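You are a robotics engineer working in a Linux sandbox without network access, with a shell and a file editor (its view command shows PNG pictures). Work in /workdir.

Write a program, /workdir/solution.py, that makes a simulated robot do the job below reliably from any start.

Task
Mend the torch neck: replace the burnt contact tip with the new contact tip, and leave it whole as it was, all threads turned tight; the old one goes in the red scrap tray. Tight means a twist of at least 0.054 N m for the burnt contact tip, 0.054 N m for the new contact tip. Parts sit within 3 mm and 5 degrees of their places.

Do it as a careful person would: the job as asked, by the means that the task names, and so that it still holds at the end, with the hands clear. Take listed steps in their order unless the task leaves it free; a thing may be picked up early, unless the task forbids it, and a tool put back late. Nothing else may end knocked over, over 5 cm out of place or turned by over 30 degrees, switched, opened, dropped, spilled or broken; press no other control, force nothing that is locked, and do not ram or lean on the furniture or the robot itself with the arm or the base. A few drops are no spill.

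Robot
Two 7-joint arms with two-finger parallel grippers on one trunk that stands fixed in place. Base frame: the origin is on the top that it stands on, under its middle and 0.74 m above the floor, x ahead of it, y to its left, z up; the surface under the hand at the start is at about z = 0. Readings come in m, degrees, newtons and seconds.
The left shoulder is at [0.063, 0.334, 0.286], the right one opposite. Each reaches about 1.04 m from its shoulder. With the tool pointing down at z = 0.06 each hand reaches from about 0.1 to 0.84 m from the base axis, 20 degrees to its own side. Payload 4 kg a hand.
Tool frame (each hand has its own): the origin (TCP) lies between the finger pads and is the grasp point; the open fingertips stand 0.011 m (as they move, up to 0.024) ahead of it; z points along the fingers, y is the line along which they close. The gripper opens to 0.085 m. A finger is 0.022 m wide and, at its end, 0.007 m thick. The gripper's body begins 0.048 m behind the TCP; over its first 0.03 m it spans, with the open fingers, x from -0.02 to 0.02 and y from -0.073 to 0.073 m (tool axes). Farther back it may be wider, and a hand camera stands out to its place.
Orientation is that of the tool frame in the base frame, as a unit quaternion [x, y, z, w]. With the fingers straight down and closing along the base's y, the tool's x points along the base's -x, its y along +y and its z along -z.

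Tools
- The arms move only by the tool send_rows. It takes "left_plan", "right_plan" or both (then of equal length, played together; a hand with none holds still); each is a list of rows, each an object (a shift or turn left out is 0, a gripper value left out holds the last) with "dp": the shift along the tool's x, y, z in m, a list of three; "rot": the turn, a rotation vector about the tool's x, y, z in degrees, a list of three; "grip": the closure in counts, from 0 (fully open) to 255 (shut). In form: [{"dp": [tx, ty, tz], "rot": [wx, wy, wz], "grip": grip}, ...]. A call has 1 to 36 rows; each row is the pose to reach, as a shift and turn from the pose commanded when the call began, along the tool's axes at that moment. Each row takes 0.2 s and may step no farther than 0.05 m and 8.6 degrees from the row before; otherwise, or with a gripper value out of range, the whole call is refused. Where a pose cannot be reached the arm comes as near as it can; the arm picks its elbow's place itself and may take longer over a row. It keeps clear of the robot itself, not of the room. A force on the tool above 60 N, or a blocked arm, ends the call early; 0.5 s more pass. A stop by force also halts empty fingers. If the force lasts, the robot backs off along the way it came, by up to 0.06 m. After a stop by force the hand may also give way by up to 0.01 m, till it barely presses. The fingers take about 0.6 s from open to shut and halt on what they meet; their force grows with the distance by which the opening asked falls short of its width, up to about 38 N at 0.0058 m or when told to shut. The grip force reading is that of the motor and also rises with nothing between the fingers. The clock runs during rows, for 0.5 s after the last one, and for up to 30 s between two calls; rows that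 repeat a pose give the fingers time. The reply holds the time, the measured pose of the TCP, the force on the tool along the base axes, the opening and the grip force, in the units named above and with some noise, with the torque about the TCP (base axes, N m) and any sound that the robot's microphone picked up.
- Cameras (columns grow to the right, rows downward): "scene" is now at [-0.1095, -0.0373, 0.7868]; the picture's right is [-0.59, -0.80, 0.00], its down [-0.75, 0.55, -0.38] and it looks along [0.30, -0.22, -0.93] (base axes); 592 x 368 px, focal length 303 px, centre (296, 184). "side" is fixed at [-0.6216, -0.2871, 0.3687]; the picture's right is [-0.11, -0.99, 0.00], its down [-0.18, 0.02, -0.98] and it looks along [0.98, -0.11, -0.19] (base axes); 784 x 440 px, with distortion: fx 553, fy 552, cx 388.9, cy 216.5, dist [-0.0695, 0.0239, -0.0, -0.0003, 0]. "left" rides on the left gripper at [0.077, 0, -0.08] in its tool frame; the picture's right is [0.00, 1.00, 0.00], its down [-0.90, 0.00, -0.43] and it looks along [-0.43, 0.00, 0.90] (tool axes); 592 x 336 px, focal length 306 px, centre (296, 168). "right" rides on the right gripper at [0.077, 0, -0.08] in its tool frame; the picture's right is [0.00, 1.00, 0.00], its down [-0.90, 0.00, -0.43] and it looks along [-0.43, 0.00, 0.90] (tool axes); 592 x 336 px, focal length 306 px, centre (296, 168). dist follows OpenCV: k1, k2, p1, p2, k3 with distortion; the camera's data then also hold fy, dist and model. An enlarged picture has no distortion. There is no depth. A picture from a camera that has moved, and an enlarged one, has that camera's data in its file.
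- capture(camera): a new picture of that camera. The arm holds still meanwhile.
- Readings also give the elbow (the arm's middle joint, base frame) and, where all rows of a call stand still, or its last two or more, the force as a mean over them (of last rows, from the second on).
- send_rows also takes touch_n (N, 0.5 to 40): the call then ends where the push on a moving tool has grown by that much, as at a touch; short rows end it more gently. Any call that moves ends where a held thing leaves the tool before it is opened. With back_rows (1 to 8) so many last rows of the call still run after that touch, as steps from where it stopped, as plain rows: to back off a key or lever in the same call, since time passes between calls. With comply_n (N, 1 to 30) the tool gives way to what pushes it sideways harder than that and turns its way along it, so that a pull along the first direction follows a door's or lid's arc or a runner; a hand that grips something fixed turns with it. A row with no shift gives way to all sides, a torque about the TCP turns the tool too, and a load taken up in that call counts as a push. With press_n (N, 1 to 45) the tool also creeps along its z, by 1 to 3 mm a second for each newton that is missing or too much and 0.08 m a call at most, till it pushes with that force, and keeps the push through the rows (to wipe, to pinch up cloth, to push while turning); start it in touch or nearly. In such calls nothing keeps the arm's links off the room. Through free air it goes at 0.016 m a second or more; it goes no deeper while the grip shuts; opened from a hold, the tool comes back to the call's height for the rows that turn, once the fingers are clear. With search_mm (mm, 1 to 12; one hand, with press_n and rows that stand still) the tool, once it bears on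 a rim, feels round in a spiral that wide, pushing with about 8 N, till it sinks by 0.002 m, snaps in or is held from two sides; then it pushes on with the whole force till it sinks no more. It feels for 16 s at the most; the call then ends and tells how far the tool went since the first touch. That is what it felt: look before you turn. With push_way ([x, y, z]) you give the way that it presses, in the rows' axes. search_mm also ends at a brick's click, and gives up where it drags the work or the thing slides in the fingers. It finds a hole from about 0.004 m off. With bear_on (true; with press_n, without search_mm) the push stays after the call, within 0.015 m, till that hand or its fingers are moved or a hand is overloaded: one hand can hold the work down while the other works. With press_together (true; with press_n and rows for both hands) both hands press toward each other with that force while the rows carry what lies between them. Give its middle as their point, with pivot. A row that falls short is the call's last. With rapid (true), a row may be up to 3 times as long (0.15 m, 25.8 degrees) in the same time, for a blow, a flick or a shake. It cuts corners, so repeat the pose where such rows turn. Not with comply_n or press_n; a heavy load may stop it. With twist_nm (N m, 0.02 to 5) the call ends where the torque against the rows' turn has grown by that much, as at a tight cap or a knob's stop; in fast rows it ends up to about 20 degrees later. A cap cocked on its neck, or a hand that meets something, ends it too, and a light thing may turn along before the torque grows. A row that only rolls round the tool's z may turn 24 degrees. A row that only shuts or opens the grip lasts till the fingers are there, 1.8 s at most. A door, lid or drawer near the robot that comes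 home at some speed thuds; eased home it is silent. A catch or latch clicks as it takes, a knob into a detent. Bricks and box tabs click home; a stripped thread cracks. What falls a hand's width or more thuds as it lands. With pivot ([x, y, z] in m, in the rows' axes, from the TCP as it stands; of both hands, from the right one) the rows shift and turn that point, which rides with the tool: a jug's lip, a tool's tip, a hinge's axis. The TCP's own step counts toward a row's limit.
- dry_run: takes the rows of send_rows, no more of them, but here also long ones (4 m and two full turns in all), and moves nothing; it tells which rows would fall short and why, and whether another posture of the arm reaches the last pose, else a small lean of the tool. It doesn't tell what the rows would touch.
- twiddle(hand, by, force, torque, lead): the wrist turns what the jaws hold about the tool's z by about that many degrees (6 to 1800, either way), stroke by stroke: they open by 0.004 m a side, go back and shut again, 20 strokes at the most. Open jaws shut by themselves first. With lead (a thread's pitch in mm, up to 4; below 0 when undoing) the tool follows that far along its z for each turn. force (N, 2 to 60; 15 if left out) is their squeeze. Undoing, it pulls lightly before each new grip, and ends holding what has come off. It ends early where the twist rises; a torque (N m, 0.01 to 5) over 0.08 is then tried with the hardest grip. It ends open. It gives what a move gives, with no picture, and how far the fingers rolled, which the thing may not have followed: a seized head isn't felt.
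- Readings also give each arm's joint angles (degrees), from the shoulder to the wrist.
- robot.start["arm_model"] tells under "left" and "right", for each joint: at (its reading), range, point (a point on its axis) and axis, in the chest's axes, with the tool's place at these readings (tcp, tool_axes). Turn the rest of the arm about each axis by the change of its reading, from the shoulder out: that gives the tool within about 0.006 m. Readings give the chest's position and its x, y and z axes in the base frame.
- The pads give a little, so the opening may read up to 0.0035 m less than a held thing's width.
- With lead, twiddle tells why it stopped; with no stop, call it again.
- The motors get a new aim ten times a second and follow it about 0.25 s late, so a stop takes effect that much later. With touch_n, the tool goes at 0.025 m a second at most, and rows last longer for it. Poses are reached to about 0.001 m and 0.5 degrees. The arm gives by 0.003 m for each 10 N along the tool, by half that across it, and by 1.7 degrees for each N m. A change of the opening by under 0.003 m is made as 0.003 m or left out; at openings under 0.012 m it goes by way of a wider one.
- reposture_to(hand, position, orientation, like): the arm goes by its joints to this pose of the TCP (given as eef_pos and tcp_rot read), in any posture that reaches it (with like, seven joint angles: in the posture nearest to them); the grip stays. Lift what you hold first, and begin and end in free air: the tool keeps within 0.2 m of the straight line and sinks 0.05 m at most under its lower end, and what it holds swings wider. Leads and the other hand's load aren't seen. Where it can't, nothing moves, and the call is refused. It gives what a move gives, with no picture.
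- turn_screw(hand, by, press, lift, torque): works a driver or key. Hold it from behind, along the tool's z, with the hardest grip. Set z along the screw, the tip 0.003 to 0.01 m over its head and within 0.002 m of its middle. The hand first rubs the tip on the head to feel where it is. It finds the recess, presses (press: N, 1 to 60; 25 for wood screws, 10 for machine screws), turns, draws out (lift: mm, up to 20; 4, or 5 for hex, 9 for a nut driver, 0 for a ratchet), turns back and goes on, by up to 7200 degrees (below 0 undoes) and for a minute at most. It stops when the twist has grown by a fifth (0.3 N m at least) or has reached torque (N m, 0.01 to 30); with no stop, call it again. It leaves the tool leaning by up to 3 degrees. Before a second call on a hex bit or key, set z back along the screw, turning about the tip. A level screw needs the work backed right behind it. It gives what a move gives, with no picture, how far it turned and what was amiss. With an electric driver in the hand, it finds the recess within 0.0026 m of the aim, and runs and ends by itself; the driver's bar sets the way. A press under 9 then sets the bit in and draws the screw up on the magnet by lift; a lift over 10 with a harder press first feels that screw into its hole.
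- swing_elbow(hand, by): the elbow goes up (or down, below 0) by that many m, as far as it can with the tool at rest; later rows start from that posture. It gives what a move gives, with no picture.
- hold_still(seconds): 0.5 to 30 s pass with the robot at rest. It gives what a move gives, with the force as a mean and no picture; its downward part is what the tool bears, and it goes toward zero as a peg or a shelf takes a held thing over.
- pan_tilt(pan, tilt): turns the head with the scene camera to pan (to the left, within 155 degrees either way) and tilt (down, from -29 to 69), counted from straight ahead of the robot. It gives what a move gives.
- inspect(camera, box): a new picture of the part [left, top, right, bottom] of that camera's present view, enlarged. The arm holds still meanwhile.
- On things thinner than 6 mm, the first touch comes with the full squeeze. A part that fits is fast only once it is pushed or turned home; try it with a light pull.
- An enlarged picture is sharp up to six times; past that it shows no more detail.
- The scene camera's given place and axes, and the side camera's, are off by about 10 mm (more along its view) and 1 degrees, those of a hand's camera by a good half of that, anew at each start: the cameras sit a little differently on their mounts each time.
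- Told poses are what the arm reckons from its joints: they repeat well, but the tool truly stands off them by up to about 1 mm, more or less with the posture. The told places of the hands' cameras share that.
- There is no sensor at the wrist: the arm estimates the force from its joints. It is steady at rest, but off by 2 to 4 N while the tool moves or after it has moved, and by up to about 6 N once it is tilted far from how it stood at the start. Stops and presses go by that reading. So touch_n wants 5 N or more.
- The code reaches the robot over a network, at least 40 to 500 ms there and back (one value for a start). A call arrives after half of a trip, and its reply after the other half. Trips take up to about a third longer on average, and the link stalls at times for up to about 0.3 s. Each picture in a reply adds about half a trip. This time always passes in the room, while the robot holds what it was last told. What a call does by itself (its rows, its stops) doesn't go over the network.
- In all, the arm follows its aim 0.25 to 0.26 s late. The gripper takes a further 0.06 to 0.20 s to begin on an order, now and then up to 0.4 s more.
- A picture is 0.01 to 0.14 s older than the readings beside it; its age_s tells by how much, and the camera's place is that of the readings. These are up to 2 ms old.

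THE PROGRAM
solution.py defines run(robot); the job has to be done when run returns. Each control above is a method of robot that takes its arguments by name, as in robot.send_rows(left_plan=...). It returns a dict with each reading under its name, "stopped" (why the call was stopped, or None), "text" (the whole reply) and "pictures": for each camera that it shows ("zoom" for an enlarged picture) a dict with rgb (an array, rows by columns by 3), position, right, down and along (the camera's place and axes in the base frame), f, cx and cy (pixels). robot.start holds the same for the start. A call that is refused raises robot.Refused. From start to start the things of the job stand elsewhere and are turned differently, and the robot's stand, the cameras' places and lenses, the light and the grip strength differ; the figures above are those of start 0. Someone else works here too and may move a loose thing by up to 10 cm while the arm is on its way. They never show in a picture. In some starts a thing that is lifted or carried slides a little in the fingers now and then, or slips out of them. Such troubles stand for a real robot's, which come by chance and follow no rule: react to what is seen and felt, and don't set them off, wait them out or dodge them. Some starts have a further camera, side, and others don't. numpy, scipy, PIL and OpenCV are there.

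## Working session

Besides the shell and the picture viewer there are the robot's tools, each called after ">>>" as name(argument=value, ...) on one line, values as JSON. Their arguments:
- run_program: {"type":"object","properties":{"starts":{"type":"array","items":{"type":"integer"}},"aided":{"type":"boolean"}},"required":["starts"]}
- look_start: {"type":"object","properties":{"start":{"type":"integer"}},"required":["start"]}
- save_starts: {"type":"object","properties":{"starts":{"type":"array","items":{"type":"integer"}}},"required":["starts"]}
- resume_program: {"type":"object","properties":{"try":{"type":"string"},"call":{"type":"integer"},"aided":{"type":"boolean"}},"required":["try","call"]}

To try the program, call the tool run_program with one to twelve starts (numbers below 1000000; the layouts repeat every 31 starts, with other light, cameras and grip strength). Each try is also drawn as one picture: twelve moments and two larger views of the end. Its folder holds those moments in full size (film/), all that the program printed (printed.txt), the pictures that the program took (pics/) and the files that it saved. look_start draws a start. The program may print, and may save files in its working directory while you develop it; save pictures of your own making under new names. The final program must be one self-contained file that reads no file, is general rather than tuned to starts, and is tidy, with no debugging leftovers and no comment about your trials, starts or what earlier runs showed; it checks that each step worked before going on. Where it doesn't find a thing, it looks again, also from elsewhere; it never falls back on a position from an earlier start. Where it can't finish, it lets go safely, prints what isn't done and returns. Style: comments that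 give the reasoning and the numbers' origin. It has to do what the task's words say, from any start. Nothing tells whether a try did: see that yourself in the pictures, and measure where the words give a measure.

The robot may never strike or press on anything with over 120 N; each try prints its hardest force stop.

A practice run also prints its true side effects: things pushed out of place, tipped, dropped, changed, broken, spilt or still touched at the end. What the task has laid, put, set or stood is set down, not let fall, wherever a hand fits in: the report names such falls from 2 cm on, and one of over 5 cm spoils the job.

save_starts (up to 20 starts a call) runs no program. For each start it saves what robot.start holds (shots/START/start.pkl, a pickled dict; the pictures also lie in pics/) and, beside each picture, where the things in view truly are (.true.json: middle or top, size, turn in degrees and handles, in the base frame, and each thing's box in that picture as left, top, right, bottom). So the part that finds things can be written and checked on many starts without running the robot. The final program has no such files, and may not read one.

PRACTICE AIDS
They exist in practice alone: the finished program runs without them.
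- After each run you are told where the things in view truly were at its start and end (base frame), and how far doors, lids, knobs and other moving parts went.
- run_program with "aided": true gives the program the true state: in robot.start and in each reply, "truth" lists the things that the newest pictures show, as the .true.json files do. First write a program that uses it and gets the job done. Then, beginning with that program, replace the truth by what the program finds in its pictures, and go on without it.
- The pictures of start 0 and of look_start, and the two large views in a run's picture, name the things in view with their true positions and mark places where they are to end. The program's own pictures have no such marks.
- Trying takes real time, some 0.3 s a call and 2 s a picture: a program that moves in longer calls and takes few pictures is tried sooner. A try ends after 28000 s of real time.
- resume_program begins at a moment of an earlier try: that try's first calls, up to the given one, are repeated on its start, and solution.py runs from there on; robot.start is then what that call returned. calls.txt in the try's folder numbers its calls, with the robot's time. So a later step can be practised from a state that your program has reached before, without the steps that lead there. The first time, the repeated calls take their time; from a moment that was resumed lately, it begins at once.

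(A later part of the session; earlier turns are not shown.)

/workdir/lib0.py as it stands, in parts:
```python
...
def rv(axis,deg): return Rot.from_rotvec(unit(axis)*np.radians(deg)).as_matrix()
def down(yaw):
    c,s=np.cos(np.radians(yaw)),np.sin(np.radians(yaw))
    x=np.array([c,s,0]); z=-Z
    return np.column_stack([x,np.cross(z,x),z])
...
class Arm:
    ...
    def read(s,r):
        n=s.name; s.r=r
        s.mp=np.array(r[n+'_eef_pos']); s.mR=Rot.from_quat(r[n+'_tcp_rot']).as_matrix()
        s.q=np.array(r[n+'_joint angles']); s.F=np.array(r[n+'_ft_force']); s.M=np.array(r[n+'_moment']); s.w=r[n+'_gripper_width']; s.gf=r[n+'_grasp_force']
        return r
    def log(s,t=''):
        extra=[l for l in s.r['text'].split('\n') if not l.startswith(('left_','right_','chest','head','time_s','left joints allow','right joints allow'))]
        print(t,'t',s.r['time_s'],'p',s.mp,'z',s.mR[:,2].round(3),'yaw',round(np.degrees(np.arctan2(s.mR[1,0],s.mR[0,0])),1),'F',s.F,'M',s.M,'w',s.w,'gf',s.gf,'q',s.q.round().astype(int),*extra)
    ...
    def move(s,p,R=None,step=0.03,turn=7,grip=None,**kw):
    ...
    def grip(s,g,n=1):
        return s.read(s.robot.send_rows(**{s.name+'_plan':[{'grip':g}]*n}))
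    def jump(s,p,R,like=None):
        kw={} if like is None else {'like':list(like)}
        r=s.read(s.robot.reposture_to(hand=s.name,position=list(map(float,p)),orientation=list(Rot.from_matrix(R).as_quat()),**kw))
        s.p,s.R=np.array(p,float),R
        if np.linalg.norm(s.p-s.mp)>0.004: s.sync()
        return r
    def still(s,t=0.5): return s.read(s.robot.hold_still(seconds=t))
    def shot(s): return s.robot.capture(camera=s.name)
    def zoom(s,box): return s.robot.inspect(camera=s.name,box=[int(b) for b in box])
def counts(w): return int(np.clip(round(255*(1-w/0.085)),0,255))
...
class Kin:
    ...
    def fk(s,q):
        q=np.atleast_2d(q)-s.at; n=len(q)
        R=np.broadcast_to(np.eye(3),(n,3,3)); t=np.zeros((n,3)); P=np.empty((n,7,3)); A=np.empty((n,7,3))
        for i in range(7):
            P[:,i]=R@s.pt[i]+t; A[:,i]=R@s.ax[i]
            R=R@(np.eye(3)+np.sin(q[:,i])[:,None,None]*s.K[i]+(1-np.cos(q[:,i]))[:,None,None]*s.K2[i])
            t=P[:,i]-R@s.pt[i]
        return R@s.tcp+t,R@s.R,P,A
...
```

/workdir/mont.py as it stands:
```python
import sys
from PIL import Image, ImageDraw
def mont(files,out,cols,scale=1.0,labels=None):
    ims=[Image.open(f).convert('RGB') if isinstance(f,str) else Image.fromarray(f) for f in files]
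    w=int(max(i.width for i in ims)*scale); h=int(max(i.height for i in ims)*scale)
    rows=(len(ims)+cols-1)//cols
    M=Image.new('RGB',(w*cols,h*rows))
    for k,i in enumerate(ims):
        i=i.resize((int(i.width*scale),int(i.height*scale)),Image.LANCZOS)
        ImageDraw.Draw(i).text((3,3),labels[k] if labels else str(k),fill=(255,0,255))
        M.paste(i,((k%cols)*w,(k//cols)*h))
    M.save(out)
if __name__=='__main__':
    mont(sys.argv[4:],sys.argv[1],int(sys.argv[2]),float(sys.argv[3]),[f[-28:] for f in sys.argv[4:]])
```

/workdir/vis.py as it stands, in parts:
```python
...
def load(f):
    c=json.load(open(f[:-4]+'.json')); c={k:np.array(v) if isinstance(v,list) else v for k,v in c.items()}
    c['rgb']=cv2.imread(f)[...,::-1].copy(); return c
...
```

>>> resume_program(try="runs/010_start10", call=60, aided=true)

```text
start 10: the program ran to its end; ended at 478 s after 57 calls; force stops 0; side effects: none; picture: runs/012_start10/film.png
truly, at the start (base frame, m): new contact tip middle [0.198, 0.055, 0.008], turned 43.0 degrees; torch nozzle middle [0.16, -0.105, 0.103], turned 90.0 degrees; scrap top [0.158, 0.216, 0.004], turned 85.0 degrees; red scrap tray middle [0.158, 0.216, 0.013], turned 85.0 degrees
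truly, at the end (base frame, m): gas diffuser middle [0.16, -0.105, 0.091], turned 90.0 degrees; new contact tip middle [0.198, 0.055, 0.008], turned 43.0 degrees; torch nozzle middle [0.19, -0.21, 0.039], turned 90.0 degrees; burnt contact tip middle [0.16, -0.105, 0.119], turned 139.0 degrees; scrap top [0.158, 0.216, 0.004], turned 85.0 degrees; red scrap tray middle [0.158, 0.216, 0.013], turned 85.0 degrees; star knob middle [0.09, -0.485, 0.016], turned 90.0 degrees; leaflet middle [-0.184, 0.137, 0.133], turned 96.0 degrees
07 -0.15 -0.07] w 0.0189 gf 0.1 q [ 103   33   38  102  -25   53 -130] fingers rolled: 1.0 strokes: 3 stopped: the twist at the wrist rose to the torque asked for
     burnt contact tip [0.16, -0.105, 0.119] 139.0 0
tq 0.1 t 419.1 p [ 0.16   -0.1044  0.1372] z [-0.    -0.003 -1.   ] yaw 77.2 F [-1.2 -1.   0. ] M [ 0.29 -0.04 -0.06] w 0.0189 gf 0.0 q [ 102   33   38  102  -25   53 -131] fingers rolled: 2.0 strokes: 2 stopped: the twist at the wrist rose to the torque asked for
     burnt contact tip [0.16, -0.105, 0.119] 139.0 0
tq 0.15 t 429.6 p [ 0.1598 -0.1042  0.137 ] z [ 0.002 -0.    -1.   ] yaw -10.0 F [-1.5 -0.8 -0.4] M [ 0.06 -0.21 -0.06] w 0.0192 gf 0.1 q [ 79  30   4 101  -2  49 -65] fingers rolled: 90.0 strokes: 2
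     burnt contact tip [0.16, -0.105, 0.119] 139.0 0
tq 0.2 t 447.1 p [ 0.16   -0.1043  0.1367] z [ 0.002  0.002 -1.   ] yaw -8.8 F [-0.9 -0.2 -0.9] M [ 0.13 -0.05 -0.13] w 0.0192 gf 0.1 q [ 81  30   6 101  -4  49 -64] fingers rolled: 90.0 strokes: 2
     burnt contact tip [0.16, -0.105, 0.119] 139.0 0
tq 0.3 t 462.6 p [ 0.1606 -0.1042  0.1364] z [-0.004 -0.004 -1.   ] yaw -9.1 F [-0.7 -0.8  0.1] M [0.21 0.   0.07] w 0.0192 gf 0.1 q [ 86  30  14 102 -10  50 -59] fingers rolled: 90.0 strokes: 2
     burnt contact tip [0.16, -0.105, 0.119] 139.0 0
tq 0.5 t 477.9 p [ 0.1601 -0.104   0.1361] z [ 0.004 -0.002 -1.   ] yaw -8.6 F [-0.2 -1.   1.5] M [ 0.26  0.03 -0.12] w 0.0192 gf 0.1 q [ 85  30  12 102  -8  49 -61] fingers rolled: 90.0 strokes: 2
     burnt contact tip [0.16, -0.105, 0.119] 139.0 0
{'stopped': None, 'time_s': 477.9, 'left_eef_pos': [0.1601, -0.104, 0.1361], 'left_tcp_rot': [0.997, -0.075, 0.002, 0.001], 'left_ft_force': [-0.2, -1.0, 1.5], 'left_mean force': [-0.52, -0.88, 1.21], 'left_moment': [0.26, 0.03, -0.12], 'left_gripper_width': 0.0192, 'left_grasp_force': 0.1, 'left_joint angles': [85.3, 29.6, 11.9, 101.8, -7.5, 49.2, -61.3], 'left_elbow': [0.083, 0.1221, 0.6509], 'right_eef_pos': [0.3999, -0.5001, 0.3498], 'right_tcp_rot': [-0.001, 1.0, 0.002, 0.001], 'right_ft_force': [-0.5, 0.9, 0.5], 'right_mean force': [-0.54, 1.02, 0.59], 'right_moment': [-0.01, -0.16, -0.1], 'right_gripper_width': 0.0852, 'right_grasp_force': 0.0, 'right_joint angles': [-75.3, 47.4, -107.0, 86.8, 46.5, 104.4, 156.1], 'right_elbow': [0.1242, -0.629, 0.5751], 'chest position': [0.0, 0.0, 0.2859], 'chest axes': [[1.0, 0.0, 0.0], [0.0, 1.0, 0.0], [0.0, 0.0, 1.0]], 'head pan, tilt': [11.2, 64.7], 'fingers rolled': 90.0, 'strokes': 2, 'pictures': {}}
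```

```bash
cd /workdir; sed -e 's/ z \[[^]]*\]//; s/ q \[[^]]*\]//; s/ F \[[^]]*\]//' runs/012_start10/printed.txt | cut -c1-250
```

```text
touch t 211.4 p [ 0.1598 -0.1043  0.1421] yaw 45.2 M [-0.08 -0.15  0.05] w 0.0124 gf 28.2 stopped in row 11 (left hand): the force on the tool changed by as much as was asked; the commanded pose now lies on the row's line, as far along as the tool go
tw t 220.7 p [ 0.1594 -0.1039  0.1417] yaw -10.0 M [ 0.06 -0.12 -0.06] w 0.0192 gf 0.1 fingers rolled: 90.0 strokes: 2
     burnt contact tip [0.16, -0.105, 0.123] 49.0 0
tw t 236.3 p [ 0.1599 -0.104   0.1414] yaw -8.9 M [ 0.16 -0.01 -0.01] w 0.0192 gf 0.0 fingers rolled: 90.0 strokes: 2
     burnt contact tip [0.16, -0.105, 0.123] -41.0 0
tw t 251.8 p [ 0.1609 -0.1045  0.1415] yaw -8.9 M [ 0.14 -0.04  0.02] w 0.0192 gf 0.1 fingers rolled: 90.0 strokes: 2
     burnt contact tip [0.16, -0.105, 0.123] -130.0 0
tw t 267.2 p [ 0.1592 -0.1042  0.1412] yaw -8.9 M [ 0.16 -0.16 -0.03] w 0.0192 gf 0.0 fingers rolled: 90.0 strokes: 2
     burnt contact tip [0.16, -0.105, 0.122] 140.0 0
tw t 283.4 p [ 0.1597 -0.104   0.1405] yaw -8.6 M [ 0.1  -0.16 -0.03] w 0.0192 gf 0.0 fingers rolled: 90.0 strokes: 2
     burnt contact tip [0.16, -0.105, 0.122] 50.0 0
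tw t 292.6 p [ 0.1593 -0.1039  0.14  ] yaw -10.2 M [ 0.11 -0.02 -0.08] w 0.0192 gf 0.1 fingers rolled: 90.0 strokes: 2
     burnt contact tip [0.16, -0.105, 0.121] -40.0 0
tw t 308.6 p [ 0.1597 -0.1041  0.1398] yaw -8.7 M [ 0.17 -0.09  0.05] w 0.0192 gf 0.0 fingers rolled: 90.0 strokes: 2
     burnt contact tip [0.16, -0.105, 0.121] -130.0 0
tw t 324.1 p [ 0.1595 -0.1042  0.1398] yaw -9.2 M [ 0.1   0.12 -0.06] w 0.0192 gf 0.0 fingers rolled: 90.0 strokes: 2
     burnt contact tip [0.16, -0.105, 0.121] 140.0 0
tw t 333.3 p [ 0.1602 -0.1042  0.1392] yaw -9.8 M [ 0.1  -0.15 -0.05] w 0.0192 gf 0.0 fingers rolled: 90.0 strokes: 2
     burnt contact tip [0.16, -0.105, 0.12] 50.0 0
tw t 348.9 p [ 0.1594 -0.1041  0.1388] yaw -8.8 M [-0.18 -0.09 -0.04] w 0.0192 gf 0.1 fingers rolled: 90.0 strokes: 2
     burnt contact tip [0.16, -0.105, 0.12] -40.0 0
tw t 364.8 p [ 0.1597 -0.1041  0.1379] yaw -9.4 M [ 0.11  0.12 -0.13] w 0.0192 gf 0.0 fingers rolled: 90.0 strokes: 2
     burnt contact tip [0.16, -0.105, 0.12] -130.0 0
tw t 387.3 p [ 0.1602 -0.1043  0.1369] yaw 29.0 M [ 0.16 -0.21  0.  ] w 0.0189 gf 0.1 fingers rolled: 55.0 strokes: 3 stopped: the twist at the wrist rose to the torque asked for
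     burnt contact tip [0.16, -0.105, 0.119] 146.0 0
tq 0.08 t 407.3 p [ 0.1599 -0.1046  0.1371] yaw 76.7 M [ 0.07 -0.15 -0.07] w 0.0189 gf 0.1 fingers rolled: 1.0 strokes: 3 stopped: the twist at the wrist rose to the torque asked for
     burnt contact tip [0.16, -0.105, 0.119] 139.0 0
tq 0.1 t 419.1 p [ 0.16   -0.1044  0.1372] yaw 77.2 M [ 0.29 -0.04 -0.06] w 0.0189 gf 0.0 fingers rolled: 2.0 strokes: 2 stopped: the twist at the wrist rose to the torque asked for
     burnt contact tip [0.16, -0.105, 0.119] 139.0 0
tq 0.15 t 429.6 p [ 0.1598 -0.1042  0.137 ] yaw -10.0 M [ 0.06 -0.21 -0.06] w 0.0192 gf 0.1 fingers rolled: 90.0 strokes: 2
     burnt contact tip [0.16, -0.105, 0.119] 139.0 0
tq 0.2 t 447.1 p [ 0.16   -0.1043  0.1367] yaw -8.8 M [ 0.13 -0.05 -0.13] w 0.0192 gf 0.1 fingers rolled: 90.0 strokes: 2
     burnt contact tip [0.16, -0.105, 0.119] 139.0 0
tq 0.3 t 462.6 p [ 0.1606 -0.1042  0.1364] yaw -9.1 M [0.21 0.   0.07] w 0.0192 gf 0.1 fingers rolled: 90.0 strokes: 2
     burnt contact tip [0.16, -0.105, 0.119] 139.0 0
tq 0.5 t 477.9 p [ 0.1601 -0.104   0.1361] yaw -8.6 M [ 0.26  0.03 -0.12] w 0.0192 gf 0.1 fingers rolled: 90.0 strokes: 2
     burnt contact tip [0.16, -0.105, 0.119] 139.0 0
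{'stopped': None, 'time_s': 477.9, 'left_eef_pos': [0.1601, -0.104, 0.1361], 'left_tcp_rot': [0.997, -0.075, 0.002, 0.001], 'left_ft_force': [-0.2, -1.0, 1.5], 'left_mean force': [-0.52, -0.88, 1.21], 'left_moment': [0.26, 0.03, -0.12], 'left_gripper
```

```bash
cd /workdir; cat > t.py <<'E'
from lib0 import *
import pickle
for s in list(range(0,31,3)):
    d=pickle.load(open(f'shots/{s}/start.pkl','rb')); out=[s]
    for n in('left','right'):
        c=d['pictures'][n]; R=Rot.from_quat(d[n+'_tcp_rot']).as_matrix(); p=np.array(d[n+'_eef_pos'])
        out+=[(R.T@(c['position']-p)).round(4),(R.T@c['along']).round(3),c['f'],c['cx'],c['cy'],c['rgb'].shape[:2],'dist' in c]
    c=d['pictures']['scene']; out+=[c['f'],c['rgb'].shape[:2],'dist' in c]
    print(*out)
from mont import mont
mont([pickle.load(open(f'shots/{s}/start.pkl','rb'))['pictures']['left']['rgb'][190:,:] for s in range(0,24)],'v/a.png',3,1.0)
E
python3 t.py
```

```text
0 [ 0.0777 -0.0001 -0.0805] [-0.43  -0.     0.903] 306.0 296.0 168.0 (336, 592) False [ 0.0772  0.0004 -0.0806] [-0.431  0.     0.902] 306.0 296.0 168.0 (336, 592) False 303.0 (368, 592) False
3 [ 0.0766  0.0007 -0.0805] [-0.431  0.001  0.902] 306.0 296.0 168.0 (336, 592) False [ 0.0764  0.0003 -0.0807] [-0.431  0.001  0.902] 306.0 296.0 168.0 (336, 592) False 280.5 (368, 592) False
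6 [ 0.0776 -0.     -0.0807] [-0.429  0.002  0.903] 306.0 296.0 168.0 (336, 592) False [ 0.0769  0.0006 -0.0809] [-0.429  0.001  0.903] 306.0 296.0 168.0 (336, 592) False 270.8 (368, 592) False
9 [ 0.0773 -0.001  -0.0808] [-0.429  0.     0.903] 306.0 296.0 168.0 (336, 592) False [ 0.0751  0.0004 -0.0757] [-0.43  -0.001  0.903] 306.0 296.0 168.0 (336, 592) False 277.8 (368, 592) False
12 [ 0.076  -0.0004 -0.0805] [-0.43  -0.001  0.903] 306.0 296.0 168.0 (336, 592) False [ 0.0769 -0.0005 -0.0809] [-0.431 -0.002  0.902] 306.0 296.0 168.0 (336, 592) False 219.8 (368, 592) False
15 [ 0.0774  0.0011 -0.0808] [-0.43   0.     0.903] 306.0 296.0 168.0 (336, 592) False [ 0.0766  0.0003 -0.0804] [-0.43   0.001  0.903] 306.0 296.0 168.0 (336, 592) False 232.9 (368, 592) False
18 [ 0.0762 -0.0001 -0.0805] [-0.43   0.     0.903] 306.0 296.0 168.0 (336, 592) False [ 0.0768 -0.0004 -0.0805] [-0.43   0.     0.903] 306.0 296.0 168.0 (336, 592) False 302.0 (368, 592) False
21 [ 0.0765 -0.0002 -0.0805] [-0.432  0.     0.902] 306.0 296.0 168.0 (336, 592) False [ 0.0774 -0.0007 -0.0804] [-0.431  0.     0.902] 306.0 296.0 168.0 (336, 592) False 228.5 (368, 592) False
24 [ 0.0758 -0.0005 -0.0806] [-0.429  0.002  0.903] 306.0 296.0 168.0 (336, 592) False [ 0.077  -0.0008 -0.0803] [-0.43   0.001  0.903] 306.0 296.0 168.0 (336, 592) False 286.7 (368, 592) False
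27 [ 0.077   0.0012 -0.0808] [-0.429 -0.001  0.903] 306.0 296.0 168.0 (336, 592) False [ 0.0765  0.0002 -0.0805] [-0.43  -0.     0.903] 306.0 296.0 168.0 (336, 592) False 243.0 (368, 592) False
30 [ 0.0777 -0.0007 -0.0806] [-0.43   0.002  0.903] 306.0 296.0 168.0 (336, 592) False [ 0.0776  0.0004 -0.0803] [-0.43   0.001  0.903] 306.0 296.0 168.0 (336, 592) False 258.9 (368, 592) False
```

View /workdir/v/a.png

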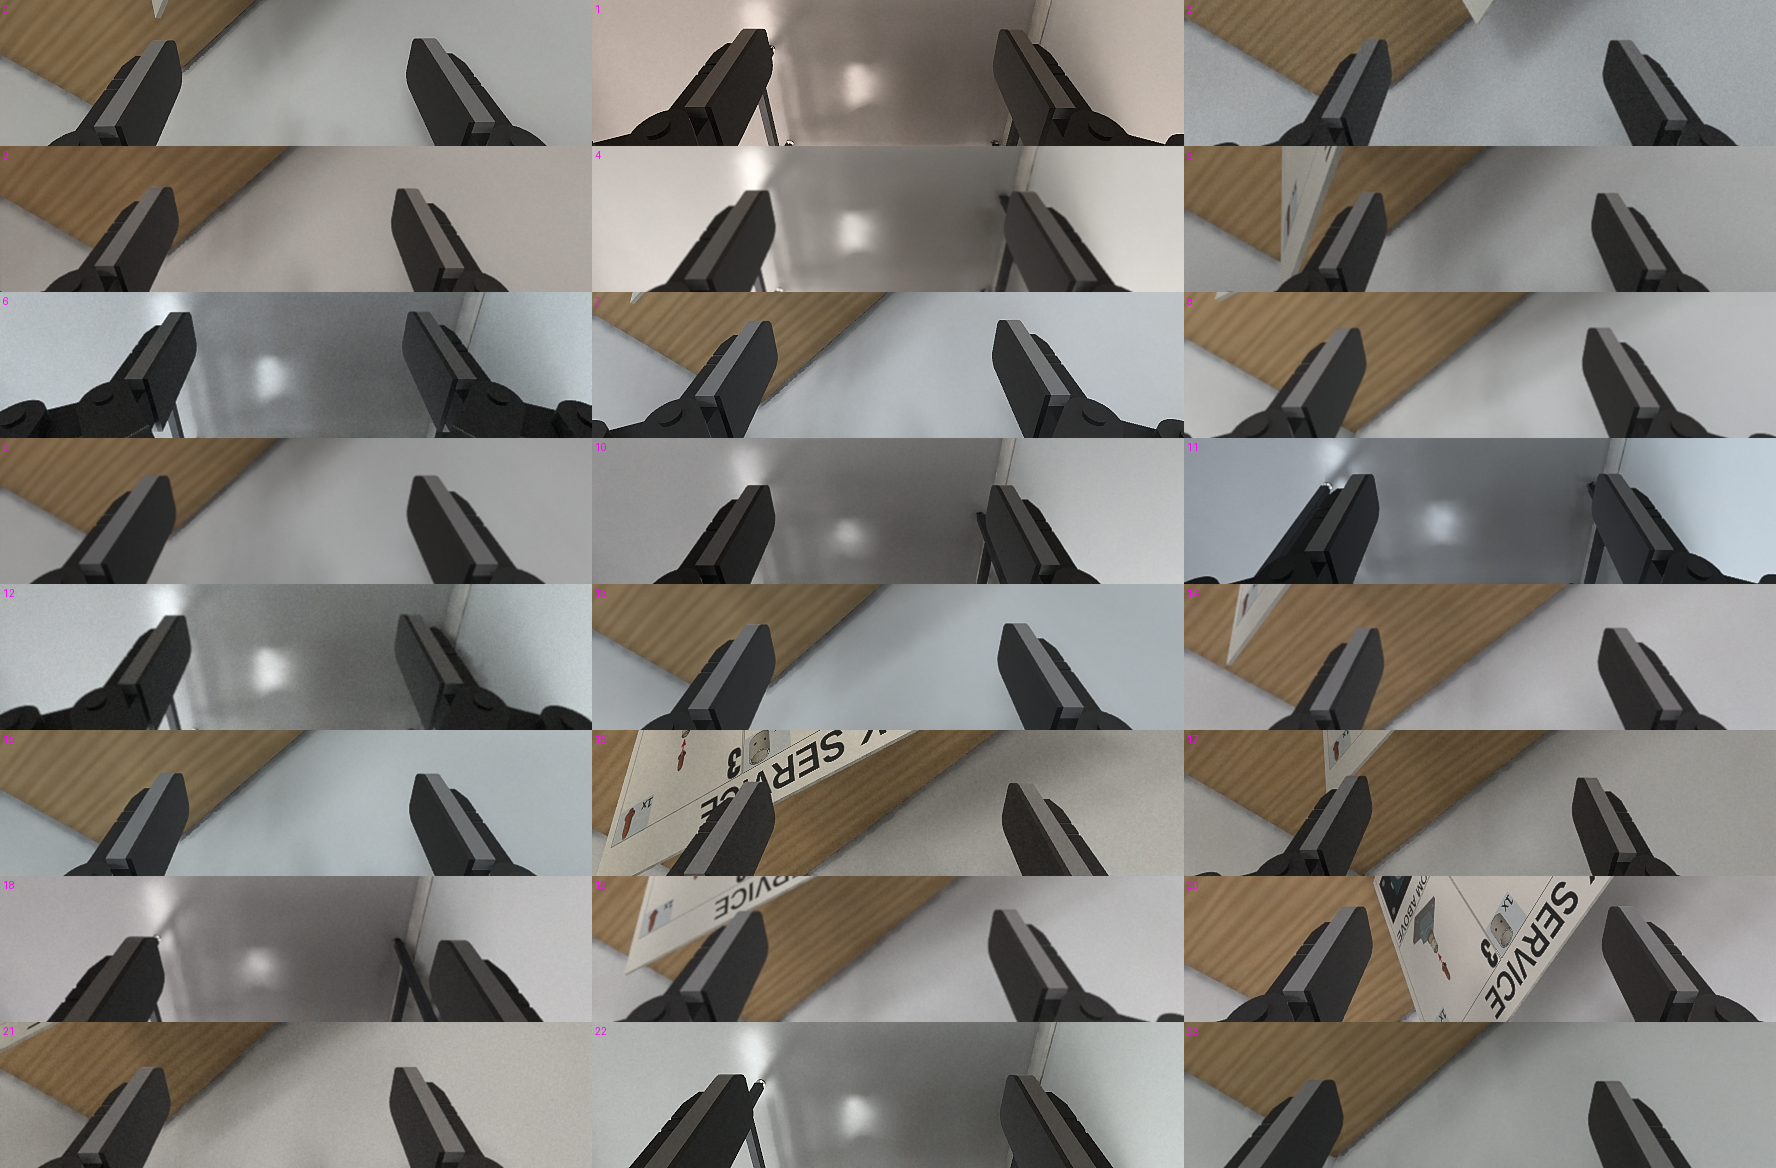

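```bash
cd /workdir; cat > exp.py <<'E'
import pickle,re
def run(robot):
    L,Rr=Arm(robot,'left'),Arm(robot,'right'); KR=Kin(robot.start,'right')
    q=np.array([-90,-5,0,95,0,90,Rr.q[6]]); p,R,_,_=KR.fk(np.radians(q)); Rr.jump(p[0],R[0],q); Rr.log()
    L.read(Rr.r)
    L.move([0.2,-0.1,0.36],down(270),step=0.05,turn=8.5); L.move([0.2,-0.1,0.36],down(360),turn=8.5); L.grip(counts(0.025)); L.log()
    def probe(path,R):
        rows=[{'dp':list(L.R.T@(np.array(p)-L.p)),'rot':list(Rot.from_matrix(L.R.T@R).as_rotvec(degrees=True))} for p in path]
        t=robot.dry_run(left_plan=rows)['text']; return t
    for c,name,angs in (([0,0],'pole',(0,-45,-90,45)),([0.06,-0.33],'base',(0,45,90))):
      for a in angs:
        d=np.array([np.cos(np.radians(a)),np.sin(np.radians(a)),0]); C=np.array([*c,0.027])
        for dy in (0,90):
            y=a+dy if a+dy<=100 else a-dy
            t=probe([C+0.2*d+[0,0,0.3],C+0.2*d]+[C+r*d for r in np.arange(0.15,0.04,-0.005)],down(y))
            m=re.search(r'row (\d+):',t)
            print(name,a,dy,'first fail r=%.3f'%(0.15-0.005*(int(m.group(1))-3)) if m else '',re.sub(r'.*?\(','',t,1)[:110])
    for k in range(2):
        r=L.still(); c=L.shot()['pictures']['left']; print(L.mR.T@(c['position']-L.mp),L.mR.T@c['along'])
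        L.move([0.1,-0.2,0.3],rv([1,0,0],-20)@down(60))
E
cat lib0.py exp.py > solution.py
```

```text
(no output)
```

>>> run_program(starts=[4], aided=true)

```text
start 4: the program ran to its end; ended at 25 s after 24 calls; force stops 0; side effects: none; picture: runs/013_start4/film.png
truly, at the start (base frame, m): new contact tip middle [0.189, -0.073, 0.008], turned -179.0 degrees; torch nozzle middle [0.11, -0.155, 0.103], turned 90.0 degrees; scrap top [0.047, 0.183, 0.004], turned 89.0 degrees
truly, at the end (base frame, m): new contact tip middle [0.189, -0.073, 0.008], turned -179.0 degrees; torch nozzle middle [0.11, -0.155, 0.103], turned 90.0 degrees; burnt contact tip middle [0.11, -0.155, 0.119], turned 90.0 degrees; scrap top [0.047, 0.183, 0.004], turned 89.0 degrees; leaflet middle [-0.176, -0.068, 0.133], turned 90.0 degrees; star knob middle [0.04, -0.535, 0.016], turned 90.0 degrees; clamp bar middle [0.04, -0.61, 0.007], turned 88.0 degrees
 t 4.7 p [ 0.0614 -0.6073  0.3954] z [ 0.004 -0.002 -1.   ] yaw 126.5 F [-1.5 -0.5  0.6] M [ 0.05 -0.36  0.03] w 0.0851 gf 0.2 q [ -87   -5    3   95    0   90 -144]
 t 12.4 p [ 0.2004 -0.1002  0.3597] z [-0.002 -0.    -1.   ] yaw 0.0 F [-0.3  0.7  0.7] M [ 0.03 -0.11  0.  ] w 0.0243 gf 0.0 q [ 88  20  25  74  -8  88 -64]
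pole 0 0 first fail r=0.065 row 20: the arm would meet the robot's body; short by 0.005 m and 0.0 degrees; no clear posture reaches the la
pole 0 90 first fail r=0.090 row 15: the arm would meet the robot's body; short by 0.007 m and 0.0 degrees; no clear posture reaches the la
pole -45 0 first fail r=0.065 row 20: the arm would meet the robot's body; short by 0.006 m and 0.0 degrees; no clear posture reaches the la
pole -45 90 first fail r=0.090 row 15: the arm would meet the robot's body; short by 0.007 m and 0.0 degrees; no clear posture reaches the la
pole -90 0 first fail r=0.160 row 1: the arm would meet the other arm; short by 0.048 m and 19.0 degrees; no clear posture reaches the last 
pole -90 90 first fail r=0.090 row 15: the arm would meet the robot's body; short by 0.007 m and 0.0 degrees; no clear posture reaches the la
pole 45 0 first fail r=0.155 row 2: joint 4, 7 at its end (1 is at the shoulder); short by 0.059 m and 0.0 degrees; no clear posture reache
pole 45 90 first fail r=0.155 row 2: joint 4 at its end (1 is at the shoulder); short by 0.058 m and 0.0 degrees; no clear posture reaches t
base 0 0 first fail r=0.160 row 1: joint 4, 6 at its end (1 is at the shoulder); short by 0.048 m and 0.0 degrees; no clear posture reache
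base 0 90 first fail r=0.160 row 1: joint 4, 6 at its end (1 is at the shoulder); short by 0.045 m and 16.0 degrees; no clear posture reach
base 45 0 first fail r=0.105 row 12: the arm would meet the other arm; short by 0.004 m and 0.0 degrees; no clear posture reaches the last 
base 45 90 first fail r=0.115 row 10: the arm would meet the robot's body; short by 0.006 m and 0.0 degrees; no clear posture reaches the la
base 90 0 first fail r=0.100 row 13: the arm would meet the robot's body; short by 0.005 m and 0.0 degrees; no clear posture reaches the la
base 90 90 first fail r=0.110 row 11: the arm would meet the robot's body; short by 0.008 m and 0.0 degrees; no clear posture reaches the la
[ 0.0771  0.0006 -0.081 ] [-0.4293 -0.002   0.9032]
[ 0.0763  0.0004 -0.0802] [-0.429  -0.0025  0.9033]
```

```bash
cd /workdir; cat $(ls -d runs/*/ | tail -1)printed.txt | cut -c1-200
```

```text
 t 4.7 p [ 0.0614 -0.6073  0.3954] z [ 0.004 -0.002 -1.   ] yaw 126.5 F [-1.5 -0.5  0.6] M [ 0.05 -0.36  0.03] w 0.0851 gf 0.2 q [ -87   -5    3   95    0   90 -144]
 t 12.4 p [ 0.2004 -0.1002  0.3597] z [-0.002 -0.    -1.   ] yaw 0.0 F [-0.3  0.7  0.7] M [ 0.03 -0.11  0.  ] w 0.0243 gf 0.0 q [ 88  20  25  74  -8  88 -64]
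pole 0 0 first fail r=0.065 row 20: the arm would meet the robot's body; short by 0.005 m and 0.0 degrees; no clear posture reaches the la
pole 0 90 first fail r=0.090 row 15: the arm would meet the robot's body; short by 0.007 m and 0.0 degrees; no clear posture reaches the la
pole -45 0 first fail r=0.065 row 20: the arm would meet the robot's body; short by 0.006 m and 0.0 degrees; no clear posture reaches the la
pole -45 90 first fail r=0.090 row 15: the arm would meet the robot's body; short by 0.007 m and 0.0 degrees; no clear posture reaches the la
pole -90 0 first fail r=0.160 row 1: the arm would meet the other arm; short by 0.048 m and 19.0 degrees; no clear posture reaches the last 
pole -90 90 first fail r=0.090 row 15: the arm would meet the robot's body; short by 0.007 m and 0.0 degrees; no clear posture reaches the la
pole 45 0 first fail r=0.155 row 2: joint 4, 7 at its end (1 is at the shoulder); short by 0.059 m and 0.0 degrees; no clear posture reache
pole 45 90 first fail r=0.155 row 2: joint 4 at its end (1 is at the shoulder); short by 0.058 m and 0.0 degrees; no clear posture reaches t
base 0 0 first fail r=0.160 row 1: joint 4, 6 at its end (1 is at the shoulder); short by 0.048 m and 0.0 degrees; no clear posture reache
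base 0 90 first fail r=0.160 row 1: joint 4, 6 at its end (1 is at the shoulder); short by 0.045 m and 16.0 degrees; no clear posture reach
base 45 0 first fail r=0.105 row 12: the arm would meet the other arm; short by 0.004 m and 0.0 degrees; no clear posture reaches the last 
base 45 90 first fail r=0.115 row 10: the arm would meet the robot's body; short by 0.006 m and 0.0 degrees; no clear posture reaches the la
base 90 0 first fail r=0.100 row 13: the arm would meet the robot's body; short by 0.005 m and 0.0 degrees; no clear posture reaches the la
base 90 90 first fail r=0.110 row 11: the arm would meet the robot's body; short by 0.008 m and 0.0 degrees; no clear posture reaches the la
[ 0.0771  0.0006 -0.081 ] [-0.4293 -0.002   0.9032]
[ 0.0763  0.0004 -0.0802] [-0.429  -0.0025  0.9033]
```

```bash
cd /workdir; cat > exp.py <<'E'
import pickle,re
def run(robot):
    L,Rr=Arm(robot,'left'),Arm(robot,'right'); KR=Kin(robot.start,'right'); log=[]
    th={t['name']:t for t in robot.start['truth']}; T=np.array(th['torch nozzle']['centre'])*[1,1,0]
    def keep(tag,r):
        c=list(r['pictures'].values())[0]; th.update({t['name']:t for t in r.get('truth',[])})
        log.append(dict(tag=tag,cam=c,p=L.mp,R=L.mR,w=L.w,q=L.q)); return c
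    def zoomat(tag,cam,c,P,k):
        d=np.asarray(P)-c['position']; z=d@c['along']; u=c['cx']+c['f']*(d@c['right'])/z; v=c['cy']+c['f']*(d@c['down'])/z
        H,W=c['rgb'].shape[:2]; w,h=W/k/2,H/k/2; u=np.clip(u,w,W-w); v=np.clip(v,h,H-h)
        return keep(tag,robot.inspect(camera=cam,box=[int(u-w),int(v-h),int(u+w),int(v+h)]))
    q=np.array([-90,-5,0,95,0,90,Rr.q[6]]); p,R,_,_=KR.fk(np.radians(q)); Rr.jump(p[0],R[0],q)
    robot.pan_tilt(pan=float(np.degrees(np.arctan2(T[1],T[0]+0.15))),tilt=68)
    c=keep('scene',robot.capture(camera='scene'))
    mid=(T+np.array(th['scrap']['top']))/2
    zoomat('scene2','scene',c,mid,c['rgb'].shape[1]/c['f']*0.85/0.9)
    L.move([0.25,-0.12,0.34],down(270),step=0.05,turn=8.5)
    for yaw,z in ((300,0.31),(375,0.31),(450,0.31),(420,0.2)):
        L.move(T+[0.02,0,z],down(yaw),step=0.04,turn=8.5); L.still(); c=keep('full',L.shot()); zoomat('clamp','left',c,T+[0,0,0.06],2.5 if z>0.25 else 1.8)
    keep('open',L.zoom([70,190,522,336]))
    L.grip(counts(0.03)); keep('half',L.zoom([170,192,422,336]))
    L.move(L.p+[0,0,0.11]); L.grip(0)
    P=np.array(th['new contact tip']['centre']); 
    for yaw,k in ((400,0.3),(320,0.5)):
        p=P+k*(np.array([0.2,-0.12,0])-P); p[2]=0.3
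        L.move(p,down(yaw),step=0.04,turn=8.5); L.still(); c=keep('full',L.shot()); zoomat('tip','left',c,P,5)
    pickle.dump(dict(log=log,truth=th),open('data.pkl','wb'))
E
cat lib0.py exp.py > solution.py
```

```text
(no output)
```

>>> run_program(starts=[34,35,38,43,45,47], aided=true)

```text
start 34: the program ran to its end; ended at 34 s after 34 calls; force stops 0; side effects: none; picture: runs/014_start34/film.png
truly, at the start (base frame, m): new contact tip middle [0.049, -0.158, 0.018], turned 143.0 degrees; torch nozzle middle [0.025, -0.18, 0.103], turned -45.0 degrees; scrap top [0.264, -0.339, 0.004], turned -43.0 degrees; leaflet middle [0.351, -0.175, 0.133], turned -42.0 degrees; red scrap tray middle [0.264, -0.339, 0.013], turned -43.0 degrees
truly, at the end (base frame, m): new contact tip middle [0.049, -0.158, 0.018], turned 143.0 degrees; torch nozzle middle [0.025, -0.18, 0.103], turned -45.0 degrees; burnt contact tip middle [0.025, -0.18, 0.119], turned -45.0 degrees; scrap top [0.264, -0.339, 0.004], turned -43.0 degrees; leaflet middle [0.351, -0.175, 0.133], turned -42.0 degrees; red scrap tray middle [0.264, -0.339, 0.013], turned -43.0 degrees

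start 35: the program ran to its end; ended at 40 s after 34 calls; force stops 0; side effects: none; picture: runs/014_start35/film.png
truly, at the start (base frame, m): new contact tip middle [0.189, -0.073, 0.008], turned -179.0 degrees; torch nozzle middle [0.11, -0.155, 0.103], turned 90.0 degrees; scrap top [0.047, 0.183, 0.004], turned 89.0 degrees
truly, at the end (base frame, m): new contact tip middle [0.189, -0.073, 0.008], turned -179.0 degrees; torch nozzle middle [0.11, -0.155, 0.103], turned 90.0 degrees; burnt contact tip middle [0.11, -0.155, 0.119], turned 90.0 degrees; scrap top [0.047, 0.183, 0.004], turned 89.0 degrees; star knob middle [0.04, -0.535, 0.016], turned 90.0 degrees; clamp bar middle [0.04, -0.61, 0.007], turned 88.0 degrees; leaflet middle [-0.176, -0.068, 0.133], turned 90.0 degrees; red scrap tray middle [0.047, 0.183, 0.013], turned 89.0 degrees

start 38: the program ran to its end; ended at 36 s after 34 calls; force stops 0; side effects: none; picture: runs/014_start38/film.png
truly, at the start (base frame, m): new contact tip middle [0.18, -0.37, 0.008], turned -117.0 degrees; torch nozzle middle [0.025, -0.18, 0.103], turned -45.0 degrees; scrap top [0.317, -0.41, 0.004], turned -28.0 degrees; red scrap tray middle [0.317, -0.41, 0.013], turned -28.0 degrees; leaflet middle [0.346, -0.144, 0.133], turned -49.0 degrees
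truly, at the end (base frame, m): new contact tip middle [0.18, -0.37, 0.008], turned -117.0 degrees; torch nozzle middle [0.025, -0.18, 0.103], turned -45.0 degrees; burnt contact tip middle [0.025, -0.18, 0.119], turned -45.0 degrees; scrap top [0.317, -0.41, 0.004], turned -28.0 degrees; leaflet middle [0.346, -0.144, 0.133], turned -49.0 degrees; red scrap tray middle [0.317, -0.41, 0.013], turned -28.0 degrees

start 43: the program ran to its end; ended at 36 s after 34 calls; force stops 0; side effects: none; picture: runs/014_start43/film.png
truly, at the start (base frame, m): new contact tip middle [0.122, -0.023, 0.009], turned 145.0 degrees; torch nozzle middle [0.11, -0.155, 0.103], turned 90.0 degrees; scrap top [0.105, 0.153, 0.004], turned 111.0 degrees
truly, at the end (base frame, m): new contact tip middle [0.122, -0.023, 0.009], turned 145.0 degrees; torch nozzle middle [0.11, -0.155, 0.103], turned 90.0 degrees; burnt contact tip middle [0.11, -0.155, 0.119], turned 90.0 degrees; scrap top [0.105, 0.153, 0.004], turned 111.0 degrees; red scrap tray middle [0.105, 0.153, 0.013], turned 111.0 degrees; star knob middle [0.04, -0.535, 0.016], turned 90.0 degrees; clamp bar middle [0.04, -0.61, 0.007], turned 88.0 degrees

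start 45: the program ran to its end; ended at 33 s after 34 calls; force stops 0; side effects: none; picture: runs/014_start45/film.png
truly, at the start (base frame, m): new contact tip middle [0.052, -0.108, 0.008], turned -165.0 degrees; torch nozzle middle [0.025, -0.18, 0.103], turned -45.0 degrees; scrap top [0.181, -0.388, 0.004], turned -54.0 degrees; leaflet middle [0.278, -0.175, 0.133], turned -43.0 degrees
truly, at the end (base frame, m): new contact tip middle [0.052, -0.108, 0.008], turned -165.0 degrees; torch nozzle middle [0.025, -0.18, 0.103], turned -45.0 degrees; burnt contact tip middle [0.025, -0.18, 0.119], turned -45.0 degrees; scrap top [0.181, -0.388, 0.004], turned -54.0 degrees; leaflet middle [0.278, -0.175, 0.133], turned -43.0 degrees; red scrap tray middle [0.181, -0.388, 0.013], turned -54.0 degrees

start 47: the program ran to its end; ended at 50 s after 34 calls; force stops 0; side effects: none; picture: runs/014_start47/film.png
truly, at the start (base frame, m): new contact tip middle [0.064, -0.204, 0.018], turned 17.0 degrees; torch nozzle middle [0.025, -0.18, 0.103], turned -45.0 degrees; scrap top [0.172, -0.429, 0.004], turned -54.0 degrees; leaflet middle [0.35, -0.121, 0.133], turned -59.0 degrees; red scrap tray middle [0.172, -0.429, 0.013], turned -54.0 degrees
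truly, at the end (base frame, m): new contact tip middle [0.064, -0.204, 0.018], turned 17.0 degrees; torch nozzle middle [0.025, -0.18, 0.103], turned -45.0 degrees; burnt contact tip middle [0.025, -0.18, 0.119], turned -45.0 degrees; scrap top [0.172, -0.429, 0.004], turned -54.0 degrees; leaflet middle [0.35, -0.121, 0.133], turned -59.0 degrees; red scrap tray middle [0.172, -0.429, 0.013], turned -54.0 degrees
```

```bash
cd /workdir; ls runs runs/*start34
```

```text
runs:
002_start1
004_start0
005_start1
006_start10
007_start10
008_start10
009_start10
010_start10
011_start10
012_start10
013_start4
014_start34
014_start35
014_start38
014_start43
014_start45
014_start47

runs/014_start34:
calls.txt
data.pkl
film
film.png
pics
printed.txt
solution.py
```

```bash
cd /workdir; cat > ds.py <<'E'
import pickle,glob,re
def load_all():
    out={}
    for f in sorted(glob.glob('/workdir/runs/*/data.pkl')):
        out[int(re.search(r'start(\d+)',f).group(1))]=f
    return out
def get(s): return pickle.load(open(load_all()[s],'rb'))
E
cat > t.py <<'E'
from ds import *
from mont import mont
ims=[];lab=[]
for s in (45,43):
    d=get(s)
    for i in (1,2,3,8,9,10,11,12,13):
        e=d['log'][i]; ims.append(e['cam']['rgb']); lab.append(f"{s} {i} {e['tag']}")
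mont(ims,'v/a.png',3,0.8,lab)
E
python3 t.py
```

```text
(no output)
```

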